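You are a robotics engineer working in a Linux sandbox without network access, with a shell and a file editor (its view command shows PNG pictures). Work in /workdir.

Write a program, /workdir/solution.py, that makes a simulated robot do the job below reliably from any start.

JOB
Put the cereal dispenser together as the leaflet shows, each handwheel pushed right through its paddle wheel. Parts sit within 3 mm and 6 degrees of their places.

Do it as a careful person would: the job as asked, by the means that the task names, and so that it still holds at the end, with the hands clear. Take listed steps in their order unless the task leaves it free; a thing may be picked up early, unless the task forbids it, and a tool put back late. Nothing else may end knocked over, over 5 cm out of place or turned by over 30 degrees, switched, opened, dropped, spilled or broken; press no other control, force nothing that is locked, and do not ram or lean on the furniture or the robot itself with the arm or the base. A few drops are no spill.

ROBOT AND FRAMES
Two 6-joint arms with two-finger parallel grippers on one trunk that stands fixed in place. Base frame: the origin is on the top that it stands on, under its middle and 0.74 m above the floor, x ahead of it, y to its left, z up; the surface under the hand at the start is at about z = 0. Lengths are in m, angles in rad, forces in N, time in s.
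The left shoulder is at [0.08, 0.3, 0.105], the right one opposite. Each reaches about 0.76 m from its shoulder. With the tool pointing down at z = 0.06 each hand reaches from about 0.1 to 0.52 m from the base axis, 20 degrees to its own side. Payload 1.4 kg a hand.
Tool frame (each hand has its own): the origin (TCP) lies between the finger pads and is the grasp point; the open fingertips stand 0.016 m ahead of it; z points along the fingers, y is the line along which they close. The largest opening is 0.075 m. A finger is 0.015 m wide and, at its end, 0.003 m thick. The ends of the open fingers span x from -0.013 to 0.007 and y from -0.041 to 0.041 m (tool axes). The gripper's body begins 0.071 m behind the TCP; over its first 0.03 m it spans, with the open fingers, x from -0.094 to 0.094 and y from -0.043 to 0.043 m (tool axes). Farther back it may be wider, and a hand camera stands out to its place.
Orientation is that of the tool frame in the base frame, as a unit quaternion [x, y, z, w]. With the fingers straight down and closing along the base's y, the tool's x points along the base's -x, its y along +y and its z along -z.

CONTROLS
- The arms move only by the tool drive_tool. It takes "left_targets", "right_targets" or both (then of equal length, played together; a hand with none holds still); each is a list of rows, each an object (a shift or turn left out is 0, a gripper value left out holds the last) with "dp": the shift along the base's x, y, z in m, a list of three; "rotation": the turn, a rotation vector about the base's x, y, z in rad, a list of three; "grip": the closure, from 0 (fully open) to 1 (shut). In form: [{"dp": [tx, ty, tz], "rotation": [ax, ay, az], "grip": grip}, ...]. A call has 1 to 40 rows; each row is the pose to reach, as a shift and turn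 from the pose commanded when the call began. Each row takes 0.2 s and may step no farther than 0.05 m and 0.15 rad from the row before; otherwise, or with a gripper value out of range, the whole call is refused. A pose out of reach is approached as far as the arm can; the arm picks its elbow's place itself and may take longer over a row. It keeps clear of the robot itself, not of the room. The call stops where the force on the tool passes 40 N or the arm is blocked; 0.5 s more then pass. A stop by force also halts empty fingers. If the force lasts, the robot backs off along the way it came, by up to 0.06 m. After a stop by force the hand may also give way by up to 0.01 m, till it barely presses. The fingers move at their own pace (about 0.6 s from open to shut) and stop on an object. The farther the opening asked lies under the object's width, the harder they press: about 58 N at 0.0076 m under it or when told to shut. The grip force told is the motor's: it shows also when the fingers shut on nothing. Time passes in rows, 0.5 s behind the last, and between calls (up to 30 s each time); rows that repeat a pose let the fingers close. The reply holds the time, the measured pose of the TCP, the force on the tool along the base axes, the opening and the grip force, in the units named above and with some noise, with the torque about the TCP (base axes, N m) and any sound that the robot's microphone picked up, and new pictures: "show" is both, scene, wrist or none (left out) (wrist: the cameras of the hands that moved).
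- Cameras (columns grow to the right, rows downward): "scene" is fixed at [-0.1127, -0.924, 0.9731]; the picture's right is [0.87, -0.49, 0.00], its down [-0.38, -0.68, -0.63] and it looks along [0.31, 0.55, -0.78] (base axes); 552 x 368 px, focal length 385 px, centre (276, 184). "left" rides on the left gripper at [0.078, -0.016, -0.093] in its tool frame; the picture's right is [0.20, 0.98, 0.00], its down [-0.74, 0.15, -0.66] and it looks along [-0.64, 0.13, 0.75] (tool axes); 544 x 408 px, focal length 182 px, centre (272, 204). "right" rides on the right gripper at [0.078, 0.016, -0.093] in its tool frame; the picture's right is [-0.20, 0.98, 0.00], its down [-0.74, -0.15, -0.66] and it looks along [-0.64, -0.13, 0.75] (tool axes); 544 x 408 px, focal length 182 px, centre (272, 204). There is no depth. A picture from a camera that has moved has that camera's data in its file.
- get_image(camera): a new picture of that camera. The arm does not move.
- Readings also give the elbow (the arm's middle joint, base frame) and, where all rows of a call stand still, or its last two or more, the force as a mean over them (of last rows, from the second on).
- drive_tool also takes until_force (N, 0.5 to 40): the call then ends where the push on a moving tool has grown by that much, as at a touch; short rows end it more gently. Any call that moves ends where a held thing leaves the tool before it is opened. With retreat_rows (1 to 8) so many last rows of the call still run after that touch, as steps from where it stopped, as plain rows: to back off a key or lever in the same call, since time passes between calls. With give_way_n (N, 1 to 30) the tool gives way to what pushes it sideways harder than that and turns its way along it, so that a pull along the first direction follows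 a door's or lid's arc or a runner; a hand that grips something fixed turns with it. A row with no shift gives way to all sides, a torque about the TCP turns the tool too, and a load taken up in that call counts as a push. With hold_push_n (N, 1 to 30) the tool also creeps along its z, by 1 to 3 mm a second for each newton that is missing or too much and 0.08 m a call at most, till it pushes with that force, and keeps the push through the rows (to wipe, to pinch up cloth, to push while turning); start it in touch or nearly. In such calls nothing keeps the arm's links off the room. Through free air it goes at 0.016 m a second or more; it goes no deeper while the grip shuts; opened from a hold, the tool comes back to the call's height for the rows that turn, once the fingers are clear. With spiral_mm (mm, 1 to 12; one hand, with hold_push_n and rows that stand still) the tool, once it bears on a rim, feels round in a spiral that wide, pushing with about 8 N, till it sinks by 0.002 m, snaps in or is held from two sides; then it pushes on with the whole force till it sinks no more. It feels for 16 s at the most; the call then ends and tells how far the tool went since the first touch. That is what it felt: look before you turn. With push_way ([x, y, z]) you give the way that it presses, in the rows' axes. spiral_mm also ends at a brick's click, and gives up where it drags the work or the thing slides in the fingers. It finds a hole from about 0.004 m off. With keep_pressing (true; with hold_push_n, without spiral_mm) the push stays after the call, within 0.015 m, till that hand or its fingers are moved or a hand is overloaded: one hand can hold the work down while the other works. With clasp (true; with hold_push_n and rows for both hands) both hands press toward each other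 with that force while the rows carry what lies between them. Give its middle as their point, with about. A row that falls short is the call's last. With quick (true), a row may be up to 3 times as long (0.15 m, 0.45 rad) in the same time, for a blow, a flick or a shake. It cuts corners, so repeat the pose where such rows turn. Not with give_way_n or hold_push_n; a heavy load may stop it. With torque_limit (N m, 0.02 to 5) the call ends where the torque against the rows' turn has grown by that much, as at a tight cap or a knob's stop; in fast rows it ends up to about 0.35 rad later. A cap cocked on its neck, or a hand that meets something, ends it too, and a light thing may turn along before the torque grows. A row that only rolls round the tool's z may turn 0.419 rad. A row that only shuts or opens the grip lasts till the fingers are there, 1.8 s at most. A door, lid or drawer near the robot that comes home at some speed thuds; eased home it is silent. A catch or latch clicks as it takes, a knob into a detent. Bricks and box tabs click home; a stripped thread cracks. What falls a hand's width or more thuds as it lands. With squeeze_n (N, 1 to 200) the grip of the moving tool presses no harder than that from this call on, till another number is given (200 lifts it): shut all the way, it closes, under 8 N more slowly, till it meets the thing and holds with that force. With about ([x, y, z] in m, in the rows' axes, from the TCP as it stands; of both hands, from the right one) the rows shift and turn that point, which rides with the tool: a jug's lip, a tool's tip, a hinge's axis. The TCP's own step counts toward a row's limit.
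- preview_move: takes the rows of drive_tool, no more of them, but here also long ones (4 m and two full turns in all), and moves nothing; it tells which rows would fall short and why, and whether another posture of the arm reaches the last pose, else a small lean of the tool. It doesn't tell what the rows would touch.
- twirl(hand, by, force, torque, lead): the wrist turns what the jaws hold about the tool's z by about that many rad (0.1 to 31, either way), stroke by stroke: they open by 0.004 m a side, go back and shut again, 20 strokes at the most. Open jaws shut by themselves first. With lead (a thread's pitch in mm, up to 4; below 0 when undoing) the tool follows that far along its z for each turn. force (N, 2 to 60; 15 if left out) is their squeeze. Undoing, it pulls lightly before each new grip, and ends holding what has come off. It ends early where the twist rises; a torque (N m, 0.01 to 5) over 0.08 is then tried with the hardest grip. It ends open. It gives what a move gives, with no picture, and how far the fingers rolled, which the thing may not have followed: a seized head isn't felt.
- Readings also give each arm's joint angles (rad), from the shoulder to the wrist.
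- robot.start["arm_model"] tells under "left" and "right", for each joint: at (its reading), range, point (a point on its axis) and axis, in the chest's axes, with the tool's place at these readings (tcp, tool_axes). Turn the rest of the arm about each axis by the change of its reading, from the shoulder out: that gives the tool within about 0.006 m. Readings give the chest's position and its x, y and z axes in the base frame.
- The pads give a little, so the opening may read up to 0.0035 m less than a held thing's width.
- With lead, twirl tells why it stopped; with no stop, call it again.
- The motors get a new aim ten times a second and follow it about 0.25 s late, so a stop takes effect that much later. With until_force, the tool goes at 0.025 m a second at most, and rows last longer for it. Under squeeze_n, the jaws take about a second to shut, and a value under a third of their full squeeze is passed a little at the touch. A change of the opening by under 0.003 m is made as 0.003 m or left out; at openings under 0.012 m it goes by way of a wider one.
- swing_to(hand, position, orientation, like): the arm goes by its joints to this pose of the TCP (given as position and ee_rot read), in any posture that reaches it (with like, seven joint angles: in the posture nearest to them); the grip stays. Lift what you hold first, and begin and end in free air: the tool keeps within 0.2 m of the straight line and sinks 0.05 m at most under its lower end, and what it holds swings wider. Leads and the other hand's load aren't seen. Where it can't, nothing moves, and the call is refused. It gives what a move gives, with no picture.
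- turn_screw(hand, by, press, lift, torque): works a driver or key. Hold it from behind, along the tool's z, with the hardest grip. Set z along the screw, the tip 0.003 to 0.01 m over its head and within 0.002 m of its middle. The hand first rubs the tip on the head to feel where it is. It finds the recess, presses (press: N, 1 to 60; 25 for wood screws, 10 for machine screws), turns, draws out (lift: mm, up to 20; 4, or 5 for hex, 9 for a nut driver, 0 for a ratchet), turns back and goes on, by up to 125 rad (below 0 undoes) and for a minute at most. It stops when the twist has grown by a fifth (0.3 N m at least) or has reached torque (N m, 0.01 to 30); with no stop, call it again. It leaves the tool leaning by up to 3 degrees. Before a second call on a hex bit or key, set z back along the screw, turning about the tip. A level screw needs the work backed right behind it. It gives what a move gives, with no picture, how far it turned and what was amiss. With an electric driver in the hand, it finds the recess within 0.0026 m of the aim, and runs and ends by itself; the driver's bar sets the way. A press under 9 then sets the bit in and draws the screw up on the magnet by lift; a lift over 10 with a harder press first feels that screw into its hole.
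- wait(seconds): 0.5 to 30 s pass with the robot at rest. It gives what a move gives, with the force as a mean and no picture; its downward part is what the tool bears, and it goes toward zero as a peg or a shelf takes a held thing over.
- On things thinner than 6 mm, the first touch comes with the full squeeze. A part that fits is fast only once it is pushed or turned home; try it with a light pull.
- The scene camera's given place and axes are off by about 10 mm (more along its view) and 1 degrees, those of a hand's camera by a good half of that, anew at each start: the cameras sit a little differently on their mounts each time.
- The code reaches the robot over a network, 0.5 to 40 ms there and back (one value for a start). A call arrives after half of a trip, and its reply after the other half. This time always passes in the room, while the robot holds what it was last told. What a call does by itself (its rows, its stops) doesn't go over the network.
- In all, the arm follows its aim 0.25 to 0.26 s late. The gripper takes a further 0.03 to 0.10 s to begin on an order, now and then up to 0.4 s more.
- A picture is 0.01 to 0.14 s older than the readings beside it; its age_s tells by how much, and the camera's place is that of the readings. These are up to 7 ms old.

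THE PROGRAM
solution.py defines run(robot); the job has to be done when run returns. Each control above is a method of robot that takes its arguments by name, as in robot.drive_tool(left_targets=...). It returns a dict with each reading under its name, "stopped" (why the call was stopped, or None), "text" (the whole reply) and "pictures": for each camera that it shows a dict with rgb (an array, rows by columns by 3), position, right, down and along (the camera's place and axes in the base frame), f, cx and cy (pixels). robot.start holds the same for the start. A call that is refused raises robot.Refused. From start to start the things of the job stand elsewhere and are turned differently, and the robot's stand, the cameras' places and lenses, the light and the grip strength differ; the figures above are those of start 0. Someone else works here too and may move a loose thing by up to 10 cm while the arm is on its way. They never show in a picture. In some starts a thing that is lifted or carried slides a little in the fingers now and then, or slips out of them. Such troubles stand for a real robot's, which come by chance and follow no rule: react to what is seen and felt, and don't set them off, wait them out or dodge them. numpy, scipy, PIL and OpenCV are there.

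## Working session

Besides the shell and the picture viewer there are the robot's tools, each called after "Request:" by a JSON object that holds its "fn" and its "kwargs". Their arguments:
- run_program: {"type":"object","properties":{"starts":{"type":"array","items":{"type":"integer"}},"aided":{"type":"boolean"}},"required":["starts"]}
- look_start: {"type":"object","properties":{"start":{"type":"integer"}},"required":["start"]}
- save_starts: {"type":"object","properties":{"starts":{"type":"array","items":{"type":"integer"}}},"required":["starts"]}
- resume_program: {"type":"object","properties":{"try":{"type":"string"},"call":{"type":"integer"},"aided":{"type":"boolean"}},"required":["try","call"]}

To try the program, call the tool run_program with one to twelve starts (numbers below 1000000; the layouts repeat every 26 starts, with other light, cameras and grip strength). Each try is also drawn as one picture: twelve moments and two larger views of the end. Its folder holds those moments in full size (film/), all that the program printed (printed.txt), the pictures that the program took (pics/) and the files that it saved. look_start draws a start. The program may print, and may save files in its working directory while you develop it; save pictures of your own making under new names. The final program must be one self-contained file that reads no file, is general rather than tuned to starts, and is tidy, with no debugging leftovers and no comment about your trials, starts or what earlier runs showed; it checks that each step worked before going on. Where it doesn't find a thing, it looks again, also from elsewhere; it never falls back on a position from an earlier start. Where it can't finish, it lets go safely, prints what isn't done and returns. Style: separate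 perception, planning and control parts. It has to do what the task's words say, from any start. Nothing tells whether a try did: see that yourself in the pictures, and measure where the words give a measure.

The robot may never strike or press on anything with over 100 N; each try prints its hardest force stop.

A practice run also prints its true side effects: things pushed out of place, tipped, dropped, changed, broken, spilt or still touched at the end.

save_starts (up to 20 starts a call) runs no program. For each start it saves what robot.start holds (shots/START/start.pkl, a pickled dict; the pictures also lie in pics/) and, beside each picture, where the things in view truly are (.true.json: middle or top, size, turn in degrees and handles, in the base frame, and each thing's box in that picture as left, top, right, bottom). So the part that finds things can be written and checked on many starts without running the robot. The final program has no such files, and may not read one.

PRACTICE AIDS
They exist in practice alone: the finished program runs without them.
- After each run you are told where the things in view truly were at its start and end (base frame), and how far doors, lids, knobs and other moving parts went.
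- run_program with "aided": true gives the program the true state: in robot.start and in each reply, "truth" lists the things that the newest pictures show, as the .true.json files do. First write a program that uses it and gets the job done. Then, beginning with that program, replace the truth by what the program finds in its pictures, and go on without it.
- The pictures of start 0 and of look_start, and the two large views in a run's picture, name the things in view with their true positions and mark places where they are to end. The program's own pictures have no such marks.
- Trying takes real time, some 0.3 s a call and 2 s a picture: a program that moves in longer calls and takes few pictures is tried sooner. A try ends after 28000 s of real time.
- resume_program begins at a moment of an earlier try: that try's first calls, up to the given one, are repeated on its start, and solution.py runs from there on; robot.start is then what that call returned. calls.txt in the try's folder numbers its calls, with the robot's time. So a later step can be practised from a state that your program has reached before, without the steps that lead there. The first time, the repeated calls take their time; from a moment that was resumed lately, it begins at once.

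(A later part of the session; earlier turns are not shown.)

```bash
cd /workdir; ls src tools; wc -l src/*; cat src/n_handle.py
```

```text
src:
a_math.py
b_shape.py
c_arm.py
d_parts.py
e_fit.py
f_world.py
g_sight.py
j_room.py
k_plan.py
m_control.py
n_handle.py
p_job.py

tools:
__pycache__
ba.py
bed.py
bias.py
build.py
cap_exp.py
cp.py
dbg.py
dev.py
devs.py
devsol.py
dim.json
dims.py
drop_exp.py
dropsol.py
ed.py
endb.py
fing.py
hb2.py
hb3.py
hbias.py
hist.py
hstat.py
hw.py
hw2.py
hw3.py
hw4.py
hw5.py
hwa.py
hwp.py
hwt.py
ins.py
kin0.py
lay.py
lg
lib0.py
meas.py
models.py
mont.py
mv.py
mvs.py
nest_exp.py
plansim.py
raw.py
refine.py
refine2.py
rel.py
relook.py
replay.py
sitemap.py
sm
sol.py
stepwise
stg.py
t1.py
t2.py
t271.py
tip2.py
tipsim.py
tr.py
trs.py
vfs.py
views.py
zoom.py
   128 src/a_math.py
    99 src/b_shape.py
   103 src/c_arm.py
   221 src/d_parts.py
   293 src/e_fit.py
   241 src/f_world.py
   299 src/g_sight.py
   182 src/j_room.py
   530 src/k_plan.py
   162 src/m_control.py
   288 src/n_handle.py
   229 src/p_job.py
  2775 total


# ======================================================================================
# Control: taking a part, putting it in its place and checking that it is there
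# ======================================================================================

PRESS = 2.5 * MM


class Hand:
    """One arm, guided by the eyes."""

    def __init__(self, robot, world, eyes, name):
        self.world, self.eyes, self.name = world, eyes, name
        self.arm, self.tool = Arm(robot, world, name), world.tools[name]
        self.gripped = None

    def look(self, watched=()):
        return self.eyes.look(self.name, watched)

    def body(self, opening=0.0):
        return present_body(self.world, self.name, opening)

    def go(self, goal, grip=None, settle=False, short=0.0):
        """Goes to a tool pose, or stops that far short of it. Tells whether there was a way to go."""
        body = self.body(grip or 0.0)
        path = Route(body, self.tool.joints(), joints_for(self.name, goal)).find()
        if path is None:
            raise Trouble(f"the {self.name} arm finds no clear way")
        path = dense(path, 0.01)
        count = np.flatnonzero(apart(tool_pose(self.name, path), goal) >= short).max(initial=0)
        if count:
            self.arm.travel(path[:count + 1], body, grip, settle)
        return count > 0

    def park(self):
        if np.abs(self.tool.joints() - PARKED[self.name]).max() > 8 * DEG:
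            self.go(tool_pose(self.name, PARKED[self.name]))

    def rise(self):
        """Goes straight up from the start, over everything that stands on the table."""
        start = self.tool.pose()
        outward = unit((start[:3, 3] - arm_root(self.name)) * [1, 1, 0])
        pitched = rot_exp(np.cross(outward, UP) * 22 * DEG) @ start[:3, :3]
        poses = np.array([start, shifted(start, 0.015 * UP), frame(start[:3, 3] + 0.1 * UP - 0.04 * outward, pitched)])
        self.arm.travel(joints_for(self.name, poses), self.body())

    def withdraw(self, shift):
        self.arm.glide([shifted(self.tool.pose(), shift)], step=5 * MM, tail=3, free=False)

    def confirm(self, part, expected):
        """Makes sure that a part still lies where the plan has it. Tells whether it showed."""
        sight = self.look([part])
        if part.misses or not part.known:
            raise Change(f"the {part.name} is not where it was")
        part.relabel(part.pose(), expected)
        if apart(part.pose(), expected) > 0.012 or angle_between(part.pose(), expected) > 10 * DEG:
            raise Change(f"the {part.name} has moved")
        return part in sight.fits

    def approach(self, part, hold):
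        """Brings the open hand over a part, with a look from a safe distance on the way."""
        relative = inverse(hold.place.pose) @ hold.tool
        hover = lambda: shifted(part.pose() @ relative, hold.back)
        shown = self.go(hover(), hold.grasp.opening, short=0.08) and self.confirm(part, hold.place.pose)
        self.go(hover(), hold.grasp.opening, settle=True)
        for _ in range(3):
            if not (self.confirm(part, hold.place.pose) or shown):
                raise Trouble(f"the {part.name} does not show from above")
            if apart(self.tool.pose(), hover()) < 6 * MM:
                break
            self.arm.glide([hover()])
        return hover(), part.pose() @ relative

    def close_on(self, part, hover, target, grasp):
        self.arm.glide([hover, target], step=5 * MM)
        if apart(self.tool.pose(), target) > 1.5 * MM:
            self.arm.glide([target])
        self.arm.grip(0.0)
        if abs(self.tool.opening + 1.2 * MM - grasp.width) > 4 * MM or self.tool.opening < 0.4 * grasp.width:
            raise Trouble(f"the fingers did not close on the {part.name} as they should")

    def take(self, part, hold):
        hover, target = self.approach(part, hold)
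        try:
            self.close_on(part, hover, target, hold.grasp)
        except Trouble:
            self.arm.relax()
            self.arm.grip(hold.grasp.opening)
            self.withdraw(hover[:3, 3] - self.tool.pose()[:3, 3])
            raise
        variants = part.kind.symmetries @ hold.grasp.pose
        actual = inverse(part.pose()) @ self.tool.pose()
        nominal = variants[np.argmin(angle_between(variants, actual) + 10 * apart(variants, actual))]
        grasp = nudged(nominal, offset(nominal, actual) * [1, 0, 1, 0, 1, 0])
        part.put(self.tool, inverse(grasp), spread((2, 0.7, 2), (1.5, 3, 1.5)))
        part.grasp, self.gripped = hold.grasp, self.tool.opening
        self.withdraw(hold.place.way)
        self.watch_held(part)

    def watch_held(self, part, others=()):
        """Sees how a part sits in the fingers now, and whether some others have moved. Tells what showed."""
        part.loosen(spread((0.5, 0.2, 0.5), (0.3, 0.6, 0.3)))
        sight = self.look([part, *others])
        if part.misses == 1:
            sight = self.look([part, *others])
        if self.is_empty():
            raise Change(f"the {part.name} has slipped out of the fingers")
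        return sight.fits

    def is_empty(self):
        return self.tool.opening < max(self.gripped - 5 * MM, 0.4 * self.gripped)

    def carry_near(self, part, place):
        """Carries a part toward its place, and makes sure from a safe distance that nothing has moved there."""
        supports = [(support, support.pose()) for support in place.supports]
        if self.go(shifted(place.pose, place.way) @ inverse(part.local), short=0.11):
            self.eyes.look("scene")
            self.watch_held(part, place.supports[-1:])
        if any(not support.known or apart(support.pose(), pose) > 0.015 for support, pose in supports):
            raise Change("the stand has moved")

    def vantage(self, part, seat):
        """A tool pose near the front of a seat from which its supports show past the held part, and whether they will."""
        front, body = seat.pose_at(norm(seat.way)) @ inverse(part.local), self.body()
        draws = np.random.default_rng(0).uniform(-1, 1, (2, 120, 3))
        tilts = Rotation.from_rotvec(draws[0] * np.linspace(-0.3, 0.55, 120).clip(0)[:, None]).as_matrix()
        poses = frame(front[:3, 3] + draws[1] * [0.065, 0.065, 0.02] + 0.035 * UP, tilts @ front[:3, :3])
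        q = joints_for(self.name, poses)
        poses = poses[(body.spare(q) > 0.1) & (body.clearance(q) > 0.02)]
        shown = np.array([self.eyes.would_show(self.name, pose, seat.place().supports).sum() for pose in poses])
        for k in np.argsort(1500 * apart(poses, front) + 200 * angle_between(poses, front) - 80 * np.sqrt(np.minimum(shown, 200) / 30)):
            if Route(body, *joints_for(self.name, np.array([poses[k], front]))).is_straight(0.01):
                return poses[k], shown[k] > 60
        return front, False

    def align(self, part, seat):
        """Brings a held part right in front of its seat, looking and correcting in turn, and asking less each time."""
        for slack in np.geomspace(1, 3.5, 14) * MM:
            ready = seat.depth + 0.02 * part.kind.radius + 2 * slack
            self.arm.glide([seat.pose_at(ready) @ inverse(part.local)])
            across, along = seat.misfit(ready)
            if across < slack and abs(along) < 2 * slack:
                self.watch_held(part)
                if part.misses > 1:
                    raise Trouble(f"it does not show how the {part.name} sits in the fingers")
                across, along = seat.misfit(ready)
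                if across < 1.2 * slack and abs(along) < 3 * slack:
                    return
        raise Trouble(f"the {part.name} does not come in line with its place")

    def press(self, part, seat, aside, gap, feels, snug, enough):
        """Moves a held part on till that gap is left, feeling round where it bears on a rim. Tells if it got there."""
        target = lambda beyond: shifted(seat.pose_at(gap or -beyond), aside * (gap > 0))
        self.arm.glide([target(PRESS) @ inverse(part.local)], step=2 * MM, tail=5, free=False)
        for inner, (outer, beyond) in zip([1 * MM, *feels[:, 0]], feels):
            if seat.misfit(gap)[1] < snug:
                break
            self.arm.sweep(seat.spiral(target(beyond), inner, outer) @ inverse(part.local))
        self.watch_held(part)
        return seat.misfit(gap)[1] < enough

    def nest(self, part, seat):
        """Sets a part between low rails: its far corner first, well inside, then against the rails, the held wall last."""
        half, hand = np.abs(part.kind.skin).max(0)[:2] / MM, inverse(part.local)[:2, 3] / MM
        sides, held = np.where(hand < 0, 1, -1), np.abs(hand) > 0.8 * half
        corner = at(*sides * half)
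        for outward, height, rise in ((-4 - held, 11, 8), (-4 - held, -1.5, 8), (4.5, -1, 8), (4, -1, 5 * held), (1 + 2.5 * held, -1, -4 * held)):
            slopes = sides * rise / (2 * half)
            tipped = corner @ at(*sides * outward, height, rot_x(-slopes[1]) @ rot_y(slopes[0])) @ inverse(corner)
            self.arm.glide([seat.pose() @ tipped @ inverse(part.local)], step=2 * MM, tail=2, free=False)
        self.watch_held(part)
        across, along = seat.misfit(0.0)
        return along < seat.snug or (along < seat.slack and across < seat.snug)

    def engage(self, part, seat):
        """Takes a part from right in front of its seat into it."""
        if seat.railed:
            return self.nest(part, seat)
        aside = seat.next_aim() + seat.lead * self.tool.pose()[:3, 2] * [1, 1, 0]
        past_rim, home = seat.stages()
        if not self.press(part, seat, aside, *past_rim) or seat.upset() or not self.press(part, seat, aside, *home):
            return False
        across, along = seat.misfit(0.0)
        if along < seat.snug + 1 * MM and across < 4.5 * MM and not seat.upset():
            return True
        return self.press(part, seat, aside, *home) and not seat.upset()

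    def insert(self, part, seat):
        front, supports = lambda: seat.pose_at(norm(seat.way)) @ inverse(part.local), seat.place().supports
        vantage, in_sight = self.vantage(part, seat)
        self.go(vantage)
        if not any(seen.seated() or seen in supports for seen in self.watch_held(part, supports[-1:])) and in_sight:
            raise Trouble(f"the place for the {part.name} does not show")
        self.go(front(), settle=True)
        for _ in range(4 + 2 * seat.sideways):
            self.align(part, seat)
            if seat.upset():
                break
            if self.engage(part, seat):
                return
            self.withdraw((seat.depth + 3 * MM - seat.misfit(0.0)[1]) * seat.direction())
        seat.support.part.suspect = seat.upset() or not self.world.bears(seat.support.part)
        self.arm.glide([front()], tail=3)
        raise Trouble(f"the {part.name} does not go in")

    def centre(self, part, seat):
        """Draws the parts under a seated one back to the middle of their play, from where the handwheels pushed them."""
        if seat.shallow and not seat.railed:
            middle = shifted(seat.pose_at(-1 * MM), -seat.off_centre())
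            self.arm.glide([middle @ at(y=-1.0) @ inverse(part.local)], tail=6, free=False)

    def set_down(self, part, place):
        tool = lambda shift: shifted(place.pose, shift) @ inverse(part.local)
        self.go(tool(place.way), settle=True)
        self.watch_held(part)
        for beyond in (1.5 * MM, 7 * MM):
            self.arm.glide([tool(-beyond * UP)], step=3 * MM, tail=4, free=False)
            if (part.pose() - place.pose)[2, 3] < 6 * MM:
                return
        self.withdraw(place.way)
        raise Trouble(f"the {part.name} does not come down on the table")

    def slide(self, part, place):
        """Draws a heavy part over the table."""
        start = part.kind.level(part.pose())
        count = int(max(apart(start, place.pose), part.kind.radius * angle_between(start, place.pose)) / 0.01) + 1
        self.arm.haul([blend(start, place.pose, k / count) @ inverse(start) @ self.tool.pose() for k in range(1, count + 1)])
        part.loosen(spread((3, 1, 3), (2, 6, 2)))
        self.watch_held(part)

    def let_go(self, part, seat):
        self.arm.relax()
        self.arm.grip(part.grasp.release())
        if seat:
            part.sit(seat.support.part, seat.local, seat.play)
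        else:
            part.lay(part.kind.level(part.pose()), 5, 4)

    def push_home(self, seat, holding, beyond):
        """Pushes with the fingers on a handwheel's knob, leaning as in that tool pose and aiming that far beyond its seat."""
        touch = touching(self.name, seat, holding)
        clear, pushed = (shifted(touch, gap * seat.direction()) for gap in (12 * MM + max(seat.misfit(0.0)[1], 0), -beyond))
        self.arm.glide([clear], tail=4)
        self.arm.grip(PUSH_OPENING)
        self.arm.glide([pushed], step=2.5 * MM, tail=5, free=False)
        self.arm.glide([clear], tail=2, free=False)
        seat.part.sit(seat.support.part, seat.local, seat.play)

    def push_again(self, seat, touch):
        """Comes back to a seated handwheel and pushes it while it stands out; lightly at first, to keep its chute centred."""
        relative = inverse(seat.pose()) @ touch
        self.go(shifted(touch, STAND_OFF * seat.direction()), PUSH_OPENING, settle=True)
        for beyond, enough in np.array([(-1.5, 2.3), (1, 2.8), (4, 3.2)]) * MM:
            seat.part.loosen(spread((0, 3, 0), 0))
            shown = seat.part in self.look([seat.part]).fits
            chute_out = np.clip(seat.off_centre() @ seat.direction(), 0, 1.5 * MM)
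            if shown and seat.misfit(0.0)[1] + chute_out < enough:
                break
            self.push_home(seat, seat.pose() @ relative, beyond + chute_out)
            self.withdraw((STAND_OFF - 12 * MM) * seat.direction())

    def nudge(self, seat, path):
        """Pushes a seated part about with the fingertips, along a path in its axes. Tells whether it then showed."""
        self.go(seat.pose() @ path[0], PUSH_OPENING, settle=True)
        self.look([seat.part])
        for poses in np.split(path[1:], [2, 4]):
            self.arm.glide(seat.pose() @ poses, step=5 * MM, tail=4, free=False)
        seat.part.sit(seat.support.part, seat.local, seat.play)
        return seat.part in self.look([seat.part]).fits

    def put(self, part, hold, seat):
        """Brings a held part to its place and lets go. Tells whether it then showed."""
        if seat:
            self.carry_near(part, hold.place)
            self.insert(part, seat)
            self.centre(part, seat)
        elif hold.place.way.any():
            self.carry_near(part, hold.place)
            self.set_down(part, hold.place)
        else:
            self.slide(part, hold.place)
        self.let_go(part, seat)
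        if seat and "handwheel" in part.name:
            self.push_home(seat, self.tool.pose(), 8 * MM)
            self.arm.grip(part.grasp.release())
        self.withdraw(hold.back)
        return part in self.look([part]).fits
```

```bash
cd /workdir; cat src/k_plan.py
```

```text
# ======================================================================================
# Planning: how to hold a part
# ======================================================================================

LEAST_GAP, LEAST_ROOM, LIFT = 5 * MM, 0.06, 0.025 * UP


class Place:
    """A pose for a part, with the way along which it comes out and the parts that it sits on or in."""

    def __init__(self, pose, way=LIFT, supports=()):
        self.pose, self.way, self.supports = pose, way, tuple(supports)


class Hold:
    """A way for a hand to hold a part at a place. The empty hand comes and goes by the shift back."""

    def __init__(self, hand, grasp, place, tool, back, cost):
        self.hand, self.grasp, self.place, self.tool, self.back, self.cost = hand, grasp, place, tool, back, cost


def reaches(world, hand, kind, place, grasps, taking):
    """The tool poses of each grasp's variants at a place (or a stack of them), and how awkward each is."""
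    slants = kind.slants_at(place.pose) if taking and not place.supports else np.zeros(1)
    tips = at(z=14) @ turned(rot_x(slants)) @ at(z=-14)
    variants = kind.symmetries[:, None] @ np.array([g.pose for g in grasps])[:, None, None] @ tips
    tools = place.pose[..., None, None, None, :, :] @ variants
    q, lifted = (joints_for(hand, pose) for pose in (tools, shifted(tools, place.way)))
    spare = np.minimum(world.tools[hand].spare(q), world.tools[hand].spare(lifted))
    costs = (np.array([g.cost for g in grasps])[:, None, None] + np.abs(slants) / (8 * DEG)
             + 2 * ramp(spare, 0.25, LEAST_ROOM) ** 2 + 0.6 * (q[..., 4] - np.pi / 2) ** 2 + 0.05 * q[..., 5] ** 2)
    for failed, gravity in world.setbacks:
        unlike = (apart(tools, failed.tool) / 0.03) ** 2 + (angle_between(tools, failed.tool) / (20 * DEG)) ** 2
        costs += (failed.hand == hand) * gravity * np.exp(-unlike)
    costs[(spare < LEAST_ROOM * min(grasps[0].margins, world.caution)) | (tools[..., 2, 2] > -0.2)] = np.inf
    return tools.reshape(tools.shape[:-4] + (-1, 4, 4)), costs.reshape(costs.shape[:-2] + (-1,))


def holds(world, hand, part, place, room, grasps, taking):
    """The best hold for each of the grasps that the hand can use at a place. The room has the part there."""
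    found = {}
    if not grasps:
        return found
    tools, costs = reaches(world, hand, part.kind, place, grasps, taking)
    openings = np.array([g.opening if taking else g.release() for g in grasps])
    top = carry(place.pose, part.kind.skin)[:, 2].max()
    for opening in set(openings):
        which, variant = np.nonzero(np.isfinite(costs) & (openings == opening)[:, None])
        if not len(which):
            continue
        tool, body = tools[which, variant], Body(world.tools[hand], room, opening)
        rise = np.maximum(top - carry(tool, [[0, 0, 0.016]])[:, :, 2], 0) + 0.012
        backs = [rise * UP, rise * tool[:, :3, 2] / np.minimum(tool[:, 2:3, 2], -0.5)]
        if part.kind.tipped(place.pose):
            backs.append(0 * rise + 0.04 * place.pose[:3, 2] + 0.015 * UP)
        for back in backs:
            q = joints_for(hand, np.stack([shifted(tool, shift) for shift in (0, back / 2, back, place.way / 2, place.way)]))
            gap = body.clearance(q.reshape(-1, 6), (part,) + place.supports).reshape(5, -1).min(0)
            spare = body.spare(q[2])
            total = costs[which, variant] + 3 * ramp(gap, 0.012, LEAST_GAP) ** 2 + ramp(spare, 0.15, 0.03)
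            for k in np.flatnonzero((gap > LEAST_GAP * min(grasps[0].margins, world.caution)) & (spare > 0.03)):
                grasp = grasps[which[k]]
                if grasp not in found or total[k] < found[grasp].cost:
                    found[grasp] = Hold(hand, grasp, place, tool[k], back[k], total[k])
    return found


# ======================================================================================
# Planning: the leaflet's steps, and what to move next
# ======================================================================================

GENTLY, FIRMLY = ((2.2, 2.5), (3.4, 2.5), (4.6, 2.5)), ((2, 5), (3.5, 8), (5, 11))
PUSH_OPENING, STAND_OFF = 9 * MM, 36 * MM


class Seat:
    """Where a part belongs on its support. It comes in against the way, engaging over the last depth of it.

    Till it is snug, the hand feels round in spirals, each with a radius and an aim beyond the seat; a part that has
    none is set between rails. The hand lets go if no more than the slack is left. A leaning tool aims ahead by the
    lead, as it sags under a load and gives way when it presses. All is in millimetres. As a part may perch on the
    rim of a shallow seat, it takes two views to tell that it sits right there.
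    """

    def __init__(self, part, support, local, way, depth, feels=GENTLY, snug=3.0, slack=4.0, lead=0.0):
        self.part, self.support, self.local = part, support, local
        self.way, self.depth, self.feels = (np.array(size) * MM for size in (way, depth, feels))
        self.snug, self.slack, self.lead = snug * MM, slack * MM, lead * MM
        self.shallow, self.sideways, self.railed = depth < 10, way[1] != 0, not feels
        self.views, self.attempts, self.sound = 1 + (self.shallow and not self.railed), 0, False
        self.play = spread((1, 1, 0.4), (0.4, 15 if "wheel" in part.name else 0.4, 0.07 / part.kind.radius))

    def taken(self):
        return self.support is None or self.part.parent is self.support.part

    def upset(self):
        """Whether the support has been pushed out of true, as a light one is by a shaft that misses its hole."""
        return self.sideways and self.support.part.belied

    def pose(self, site=None):
        """The pose as the parts under it stand now, or with the stand at another site."""
        if self.support is None:
            return self.part.pose() if site is None else site
        real = site is None and self.support.taken()
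        return (self.support.part.pose() if real else self.support.pose(site)) @ self.local

    def direction(self):
        return self.pose()[:3, :3] @ unit(self.way)

    def pose_at(self, gap):
        return shifted(self.pose(), gap * self.direction())

    def stages(self):
        """Gaps to reach in turn, past the rim and home, each with its feels and the shortfalls that are snug and enough."""
        beyond, snug, enough = np.array((4, 1.2, 3) if self.shallow else (7, 2.8, 3.5)) * MM
        return (self.depth - beyond, self.feels[:3 - self.sideways], snug, enough), (0.0, self.feels, self.snug, self.slack)

    def across(self, radii, angles):
        """Shifts across the way."""
        return np.stack([radii * np.cos(angles), radii * np.sin(angles)], -1) @ np.linalg.svd(self.direction()[None])[2][1:]

    def next_aim(self):
        """Where to try next: the middle now and then, else each side in turn. A shaft aims high, as its hole can only rise."""
        self.attempts += 1
        radius, rise = np.array((1.5, 0.6) if self.sideways else (2.4, 0)) * MM
        return self.across((self.attempts % 4 != 1) * radius, 2.3 * self.attempts) + rise * UP

    def spiral(self, middle, inner, outer):
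        """Poses that go once round a pose, ever wider and back to it; on a shallow seat they turn to and fro as well."""
        count = int(3.5 * (inner + outer) / (1.5 * MM)) + 2
        shifts = self.across(np.r_[np.linspace(inner, outer, count), outer / 2, 0], np.r_[np.linspace(0, 7, count), 7.5, 0])
        wiggles = self.shallow * 3 * DEG * np.r_[np.sin(0.9 * np.arange(count + 1)), 0]
        return shifted(middle @ turned(rot_z(wiggles)), shifts)

    def off_centre(self):
        """How far the play of the parts under it has shifted the seat sideways."""
        return (self.pose() - self.pose(self.place().supports[-1].pose()))[:3, 3] * [1, 1, 0]

    def misfit(self, gap):
        """How far the part's leading end is off its pose at that gap: across the way at most, and along it."""
        skin, along = self.part.kind.skin, self.direction()
        heights = skin @ unit(self.way)
        leading = skin[heights < heights.min() + 8 * MM]
        errors = carry(self.part.pose(), leading) - carry(self.pose_at(gap), leading)
        return norm(errors - np.outer(errors @ along, along)).max(), (np.mean(errors @ along) + np.max(errors @ along)) / 2

    def fault(self):
        """How far the part sits off its seat, as a share of what can be told from a fit; a wheel may have any spin."""
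        error = offset(self.local, self.part.local)
        error[4] *= "wheel" not in self.part.name
        error[:2] *= 0.6 if self.shallow else 1
        perched = self.misfit(0.0)[1] / (0.5 * self.depth) if self.shallow else 0.0
        return max(norm(error[:3]) / (3 * MM), norm(error[3:]) / (6 * DEG), perched)

    def place(self, site=None):
        pose, supports, seat = self.pose(site), [], self.support
        while seat:
            supports, seat = supports + [seat.part], seat.support
        return Place(pose, pose[:3, :3] @ self.way, supports)


def touching(hand, seat, tools):
    """Shifts tool poses along a handwheel's axis till the nearly shut fingers just touch its knob."""
    balls, face = gripper_balls(hand, PUSH_OPENING)[:FINGER_COUNT], KNOB_FACE * MM
    x, y, z = np.moveaxis(carry(inverse(seat.pose()) @ tools, balls[:, :3]), -1, 0)
    deepest = np.max(y + balls[:, 3], -1, where=np.hypot(x, z) < KNOB_RADIUS * MM + balls[:, 3] / 2, initial=face)
    return shifted(tools, (deepest - face)[..., None] * seat.direction())


def leaflet_seats(world):
    """The seats in the leaflet's order; the stand's x runs from its orange label to its green one."""
    def twins(name):
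        return sorted(world.named(name), key=lambda part: carry(inverse(stand.part.pose()), part.middle())[0])

    def coloured(name):
        return world.named("orange " + name) + world.named("green " + name)

    stand = Seat(world.named("stand")[0], None, at(), (0, 0, 0), 0)
    tray = Seat(world.named("tray")[0], stand, at(z=16), (0, 0, 20), 5, (), 3, 8)
    bridge = Seat(world.named("bridge")[0], stand, at(z=116), (0, 0, 29), 20)
    chutes = [Seat(part, bridge, at(x, 0, -10), (0, 0, 25), 16) for part, x in zip(twins("chute"), (-WINDOW_X, WINDOW_X))]
    paddles = [Seat(part, chute, at(z=51), (0, 0, 42), 22) for part, chute in zip(twins("paddle wheel"), chutes)]
    wheels = [Seat(part, chute, at(0, -10.3, HOLE_Z), (0, -70, 0), 61, FIRMLY, 2.0)
              for part, chute in zip(coloured("handwheel"), chutes)]
    hoppers = [Seat(part, chute, at(z=60), (0, 0, 17), 6, GENTLY, 2.5, 3, 2.5) for part, chute in zip(twins("hopper"), chutes)]
    lids = [Seat(part, hopper, at(z=123), (0, 0, 16), 7, GENTLY, 2.5, 3, -2.5) for part, hopper in zip(coloured("lid"), hoppers)]
    return [tray, bridge] + chutes + paddles + wheels + hoppers + lids


class Move:
    """Taking a part and putting it on its seat or, with none, on the table, where the onward hold takes it again."""

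    def __init__(self, part, take, put, seat=None, onward=None):
        self.part, self.take, self.put, self.seat, self.onward = part, take, put, seat, onward
        self.cost = take.cost + put.cost


PARKED = {"left": posture("left", 65 * DEG, np.array(0.25), np.array(0.23), 25 * DEG),
          "right": posture("right", -95 * DEG, np.array(0.3), np.array(0.23), 25 * DEG)}
SITES = frame(np.mgrid[0.28:0.345:0.015, -0.34:-0.11:0.02, 0:1].reshape(3, -1, 1).transpose(1, 2, 0),
              rot_z(np.array([-98, -90, -82]) * DEG)).reshape(-1, 4, 4)
LOOKOUTS = np.array([  # distance from the shoulder's axis, height, pitch
    (140, 180, 15), (200, 200, 20), (280, 190, 10), (360, 190, 10), (250, 300, 40), (350, 300, 35), (280, 380, 60)]) * [MM, MM, DEG]
TABLE_SPOTS = np.mgrid[0.1:0.45:0.02, -0.8:0.38:0.02, 0:1].reshape(3, -1, 1).transpose(1, 2, 0)
UNREACHABLE, MOST_MOVES, SPACING = 12.0, 4, 0.016


def other(hand):
    return "left" if hand == "right" else "right"


def present_body(world, hand, opening=0.0):
    """An arm, with what it holds, in the room as it is now."""
    tool, idle = world.tools[hand], world.tools[other(hand)]
    room = Room(world.layout(), world.rests + arm_boxes(idle.hand, idle.joints()))
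    load = [carry(part.local, part.kind.skin) for part in world.known() if part.parent is tool]
    return Body(tool, room, max(opening, tool.opening), *load)


class Planner:
    def __init__(self, world):
        self.world, self.seats = world, leaflet_seats(world)
        self.stand = self.seats[0].support.part
        self.site = self.reviewed = None

    def open_seats(self):
        return [seat for seat in self.seats if not seat.taken()]

    def room(self, layout, hand):
        return Room(layout, self.world.rests + arm_boxes(other(hand), PARKED[other(hand)]))

    def holds(self, part, place, layout, taking, grasps=None):
        """For each hand, the best hold for each grasp."""
        return {hand: holds(self.world, hand, part, place, self.room({**layout, part: place.pose}, hand),
                            list(part.kind.grasps_at(place.pose) if grasps is None else grasps[hand]), taking) for hand in SIDES}

    def source(self, part, layout):
        """Where a part is. One that hangs in its seat has to come out by the seat's way, and the stand is not lifted."""
        if part is self.stand:
            return Place(layout[part], 0 * UP)
        for seat in self.seats:
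            place = seat.place()
            if seat.part.kind is part.kind and seat.support.taken() and apart(place.pose, layout[part]) < seat.depth + 0.02:
                return Place(layout[part], place.way, place.supports)
        return Place(layout[part])

    def present_hold(self, part):
        """How a part is held now, in the form in which holds are planned."""
        grasp = Grasp(inverse(part.local), part.grasp.width, part.grasp.opening, margins=0.4)
        hold = Hold(part.parent.hand, grasp, Place(part.pose()), part.parent.pose(), 0 * UP, 0.0)
        return {hold.hand: {grasp: hold}, other(hold.hand): {}}

    def as_held(self, move):
        """The hold at the end of a move, now that the part is in the fingers, or None if it is not possible."""
        place = move.seat.place() if move.seat else move.put.place
        puts = self.holds(move.part, place, self.world.layout(), False, self.present_hold(move.part))
        return next(iter(puts[move.put.hand].values()), None)

    def pushes(self, seat):
        """The hands and tool poses with which a seated handwheel can be pushed, the best first."""
        layout, outward, ranked = self.world.layout(), seat.direction(), []
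        tools = seat.pose() @ at(0, KNOB_FACE + 5) @ turned(Rotation.random(3000, np.random.default_rng(0)).as_matrix()) @ at(z=-10)
        tools = tools[(tools[:, :3, 2] @ outward < 0) & (tools[:, 2, 2] < -0.1)]
        for hand, tool in self.world.tools.items():
            body = Body(tool, self.room({p: pose for p, pose in layout.items() if p is not seat.part}, hand), PUSH_OPENING)
            touches = touching(hand, seat, tools)
< truncated lines 269-296 >
...       takes = self.present_hold(part)
            puts = self.holds(part, goal, layout, False, takes)
            return [Move(part, takes[hand][grasp], put, seat) for hand in SIDES for grasp, put in puts[hand].items()]
        puts = self.holds(part, goal, layout, False)
        takes = self.holds(part, self.source(part, layout), layout, True, puts)
        moves = [Move(part, take, puts[hand][grasp], seat) for hand in SIDES for grasp, take in takes[hand].items()]
        return sorted(moves, key=lambda move: move.cost)

    def layout_before(self, seat, layout, site=None):
        """How things will stand when it is this seat's turn."""
        earlier = self.seats[:self.seats.index(seat)]
        moved = {} if site is None else {self.stand: site}
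        return {**layout, **moved, **{s.part: s.pose(site) for s in earlier if site is not None or not s.taken()}}

    def spots(self, part, layout, keep_free):
        """Poses in which the part can lie on the table, and a cost for how near they are to other things.

        Parts that are left out of the layout could be cleared away, at a cost.
        """
        kind = part.kind
        lies = kind.lies[:1] + [kind.nearest_lie(part.pose())] * int(kind.tipped(part.pose()))
        step = (10 if kind.radius > 0.1 else 22.5) * DEG
        poses = np.concatenate([frame(TABLE_SPOTS, rot_z(kind.headings(lie, step))).reshape(-1, 4, 4) @ lie for lie in lies])
        fixed = [box for hand in SIDES for box in arm_boxes(hand, PARKED[hand])]
        room = Room({p: pose for p, pose in layout.items() if p is not part}, self.world.rests + fixed + keep_free)
        gaps = room.floor_gaps(carry(poses, kind.skin)).min(1)
        poses, costs = poses[gaps > SPACING], 2.5 * ramp(gaps[gaps > SPACING], 0.06, SPACING) ** 2
        for p, pose in self.world.layout().items():
            if p not in layout and p is not part:
                costs += 2 * (Room({p: pose}, []).floor_gaps(carry(poses, kind.skin)).min(1) < SPACING + 0.01)
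        return poses, costs

    def keep_free(self, part):
        """The table around the stand, where no part is to be set down; tall ones keep farther off."""
        margin = 45 if part.kind.middle[2] > 0.05 else 5
        here, site = self.stand.pose(), self.seats[0].support.pose(self.site)
        return [(here @ at(z=10), (145, 67, 10)), (site @ at(0, -margin, 10), (140 + margin, 62 + 2 * margin, 10))]

    def rough_costs(self, part, poses, partners, taking):
        """The least cost at each pose, by reach alone, of a hold together with its partner at the other end."""
        best = np.full(len(poses), np.inf)
        for hand, paired in partners.items():
            grasps = sorted(paired, key=lambda grasp: paired[grasp].cost)[:10]
            near = np.flatnonzero(norm((poses[:, :3, 3] - arm_root(hand))[:, :2]) < 0.62)
            for rows in np.array_split(near, len(near) // 200 + 1) if grasps and len(near) else []:
                costs = reaches(self.world, hand, part.kind, Place(poses[rows]), grasps, taking)[1].min(-1)
                best[rows] = np.minimum(best[rows], (costs + [paired[g].cost for g in grasps]).min(-1))
        return best

    def set_aside(self, seat, layout, keep_free=()):
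        """Moves that lay a part on the table where it can be taken to its seat from, the best first."""
        part = seat.part
        if part.times_moved >= MOST_MOVES and not part.held():
            return []
        source = Place(part.pose()) if part.held() else self.source(part, layout)
        takes = self.present_hold(part) if part.held() else self.holds(part, source, layout, True)
        later = self.layout_before(seat, layout, self.site)
        finals = self.holds(part, seat.place(self.site), later, False)
        poses, costs = self.spots(part, layout, self.keep_free(part) + list(keep_free))
        costs += 2 * apart(poses, source.pose) + 2 * apart(poses, seat.pose(self.site))
        costs[(apart(poses, source.pose) < 0.03) & (angle_between(poses, source.pose) < 15 * DEG) & (not part.held())] = np.inf
        totals = costs + self.rough_costs(part, poses, takes, False)
        totals[np.isfinite(totals)] += self.rough_costs(part, poses[np.isfinite(totals)], finals, True)
        moves = []
        for _ in range(120):
            k = np.argmin(totals) if len(totals) else None
            if k is None or totals[k] > min([move.cost + 0.3 for move in moves], default=1e9):
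                break
            totals[(apart(poses, poses[k]) < 0.03) & (angle_between(poses, poses[k]) < 12 * DEG)] += 0.5
            totals[k], spot = np.inf, Place(poses[k])
            again = self.holds(part, spot, later, True, finals)
            onward = min((Move(part, hold, finals[hand][grasp]) for hand in SIDES for grasp, hold in again[hand].items()),
                         key=lambda move: move.cost, default=None)
            for hand, puts in self.holds(part, spot, layout, False, takes).items() if onward else []:
                for grasp, put in puts.items():
                    moves.append(Move(part, takes[hand][grasp], put, onward=onward.take))
                    moves[-1].cost += onward.cost + costs[k]
        return sorted(moves, key=lambda move: move.cost)

    def lay_down(self, part):
        """Moves that only get a held part safely onto the table."""
        layout, takes = self.world.layout(), self.present_hold(part)
        poses, costs = self.spots(part, layout, [])
        costs += 3 * apart(poses, part.pose()) + self.rough_costs(part, poses, takes, False)
        for pose in poses[np.argsort(costs)[:40]]:
            for hand, puts in self.holds(part, Place(pose), layout, False, takes).items():
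                yield from (Move(part, takes[hand][grasp], put) for grasp, put in puts.items())

    def site_cost(self, site, takers, bound=np.inf):
        """How awkward the rest of the job is with the stand at this site; a part may have to change hands first."""
        total = 0.0
        for seat in self.open_seats()[::-1]:
            if total < bound:
                found = self.holds(seat.part, seat.place(site), self.layout_before(seat, {}, site), False)
                total += min([hold.cost + 6 * max(hold.cost - 1.2, 0) + 2.5 * (hand not in takers[seat])
                              for hand in SIDES for hold in found[hand].values()] + [UNREACHABLE])
        return total

    def in_the_way(self, site, layout):
        """The seats whose parts lie where the stand would pass on its way to the site."""
        sweep = Room({}, [(blend(self.stand.pose(), site, share) @ at(z=10), (140, 62, 10)) for share in (0.3, 0.65, 1.0)])
        return [seat for seat in self.open_seats() if seat.part in layout
                and sweep.gaps(carry(layout[seat.part], seat.part.kind.skin) * [1, 1, 0]).min() < 0.012]

    def choose_site(self, layout):
        """Where the stand should be for the hands to work on it with ease, or None if it may as well stay."""
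        here = self.stand.pose()
        takers = {seat: [hand for hand, found in self.holds(seat.part, Place(seat.part.pose()), {}, True).items() if found]
                  for seat in self.open_seats()}
        least, best = self.site_cost(here, takers) - 2.5, None
        sites = SITES[Room({}, self.world.rests).floor_gaps(carry(SITES, self.stand.kind.skin)).min(1) > 0.012]
        efforts = [20 * apart(site, here) + 6 * angle_between(site, here) + 2 * len(self.in_the_way(site, layout)) for site in sites]
        for k in np.argsort(efforts)[:60]:
            cost = efforts[k] + self.site_cost(sites[k], takers, least - efforts[k] - 1)
            if cost < least - 1:
                least, best = cost + 0.7, sites[k]
        return best

    def shift_stand(self, layout):
        """Moves that bring the stand to a handy site, or clear its way there."""
        here = self.stand.pose()
        is_at = lambda pose: pose is not None and apart(here, pose) < 0.015 and angle_between(here, pose) < 5 * DEG
        if self.stand.times_moved >= MOST_MOVES:
            self.site = None
        elif not is_at(self.reviewed):
            self.reviewed, self.site = here, self.choose_site(layout)
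        if self.site is not None and not is_at(self.site):
            blockers, slide = self.in_the_way(self.site, layout), Place(self.site, 0 * UP)
            for seat in blockers:
                yield from self.set_aside(seat, layout)[:3]
            if blockers:
                yield from self.make_way(self.set_aside(blockers[0], self.bare(blockers[0].part)))
            else:
                yield from self.direct(self.stand, slide, layout)[:4]
                yield from self.make_way(self.direct(self.stand, slide, self.bare(self.stand)))
        self.site = None

    def bare(self, part):
        """The layout without the loose parts but this one."""
        loose = [seat.part for seat in self.open_seats() if seat.part is not part]
        return {p: pose for p, pose in self.world.layout().items() if p not in loose}

    def hinders(self, other, move):
        """Whether a loose part keeps a move from being made."""
        layout = {**self.bare(move.part), other: other.pose()}
        gap = Room({other: other.pose()}, []).floor_gaps(carry(move.put.place.pose, move.part.kind.skin)).min()
        return (move.onward and gap < SPACING + 0.002) or not all(
            holds(self.world, hold.hand, move.part, hold.place, self.room({**layout, move.part: hold.place.pose}, hold.hand),
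                  [hold.grasp], hold is not move.put) for hold in (move.take, move.put, move.onward) if hold)

    def make_way(self, wanted):
        """Moves that clear away what hinders one of the wanted moves, the one that is least hindered first."""
        layout = self.world.layout()
        hindered = [([seat for seat in self.open_seats() if seat.part in layout and seat.part is not move.part
                      and self.hinders(seat.part, move)], move) for move in wanted[:10]]
        for seats, move in sorted(hindered, key=lambda entry: len(entry[0]) + 9 * (not entry[0]))[:3]:
            half = np.abs(move.part.kind.skin).max(0) / MM + 60
            for seat in seats:
                yield from self.set_aside(seat, layout, [(hold.place.pose, half) for hold in (move.take, move.put)])[:2]

    def will_be_blocked(self, seat, layout):
        """Whether the growing dispenser would keep the hands from a part that is needed later."""
        later = self.layout_before(seat, layout)
        if self.direct(seat.part, seat.place(), later):
            return False
        takes = self.holds(seat.part, self.source(seat.part, layout), later, True)
        return min([hold.cost for hand in SIDES for hold in takes[hand].values()], default=UNREACHABLE) > 3.5

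    def moves(self):
        """What could be moved next, the best first."""
        layout, seats = self.world.layout(), self.open_seats()
        first = seats[0]
        for seat in seats:
            if seat.part.held():
                if seat is first and self.stand.known and not seat.upset():
                    yield from (move for move in self.direct(seat.part, seat.place(), layout, seat) if move.put.cost < 5)
                yield from self.set_aside(seat, layout)[:8]
                yield from self.lay_down(seat.part)
                return
        if not (first.part.known and self.stand.known):
            return
        yield from self.shift_stand(layout)
        for seat in seats[1:]:
            if seat.part.known and self.will_be_blocked(seat, layout):
                yield from self.set_aside(seat, layout)[:3]
        direct = self.direct(first.part, first.place(), layout, first)
        yield from (move for move in direct if move.cost < 6)
        yield from sorted(self.set_aside(first, layout) + direct, key=lambda move: move.cost + 2 * (move.seat is None))[:8]
        bare = self.bare(first.part)
        yield from self.make_way(self.direct(first.part, first.place(), bare, first))
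        yield from self.make_way(self.set_aside(first, bare))

    def has_routes(self, move):
        part, tool, layout = move.part, self.world.tools[move.put.hand], self.world.layout()
        joints = lambda hold, shift: joints_for(tool.hand, shifted(hold.tool, shift))
        goal = joints(move.put, move.put.place.way)
        if part.held():
            return Route(present_body(self.world, tool.hand), tool.joints(), goal).find() is not None
        empty = Body(tool, self.room(layout, tool.hand), move.take.grasp.opening)
        laden = Body(tool, self.room({p: pose for p, pose in layout.items() if p is not part}, tool.hand), move.take.grasp.width,
                     carry(inverse(move.take.tool) @ move.take.place.pose, part.kind.skin))
        return ((part is self.stand or Route(laden, joints(move.take, move.take.place.way), goal).find(rounds=1) is not None)
                and Route(empty, PARKED[tool.hand], joints(move.take, move.take.back)).find(rounds=1) is not None)

    def next_move(self):
        """The best move that the arms find their way for; with none at the usual margins, narrower ones are tried."""
        for self.world.caution in (1.0, 0.45):
            for move in filter(self.has_routes, islice(self.moves(), 40)):
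                return move
        return None


def showing(world, hand, poses, points):
    """How well, from 0 to 1, each of some points shows to a hand's camera past the open fingers, from each tool pose."""
    mount, balls = world.cameras[hand].local, gripper_balls(hand, WIDEST)[:FINGER_COUNT + 11]
    seen, centres = carry(inverse(poses @ mount), points), carry(inverse(mount), balls[:, :3])
    hidden = np.any(unit(seen) @ unit(centres).T > np.cos((balls[:, 3] + 6 * MM) / norm(centres)), -1)
    return ramp(unit(seen)[..., 2], 0.6, 0.85) * np.minimum(0.25 / norm(seen), 1) * ~hidden


def lookouts(world, points, weights, visited):
    """Hands and tool poses from which to look at weighted points, the best first; what has been looked at counts less."""
    ranked = []
    for hand, pose in visited:
        weights = weights * (1 - 0.8 * showing(world, hand, pose, points))
    for hand, tool in world.tools.items():
        body = Body(tool, Room(world.layout(), arm_boxes(other(hand), PARKED[other(hand)])), WIDEST)
        q = np.concatenate([posture(hand, azimuth * DEG, *LOOKOUTS.T) for azimuth in range(-110, 111, 15)])
        q = np.concatenate([q + [0, 0, 0, 0, lean, roll] for lean, roll in ((0, 0), (0, -1.2), (0, 1.2), (-0.5, 0), (0.5, 0))])
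        poses = tool_pose(hand, q[(tool.spare(q) > 0.1) & (body.clearance(q) > 0.03)])
        merits = showing(world, hand, poses, points) ** 2 @ weights
        for earlier_hand, earlier in visited:
            merits *= ramp(apart(poses @ world.cameras[hand].local, earlier @ world.cameras[earlier_hand].local), -0.02, 0.2)
        ranked += [(merit, hand, pose) for merit, pose in zip(merits, poses)]
    return sorted(ranked, key=lambda entry: -entry[0])
```

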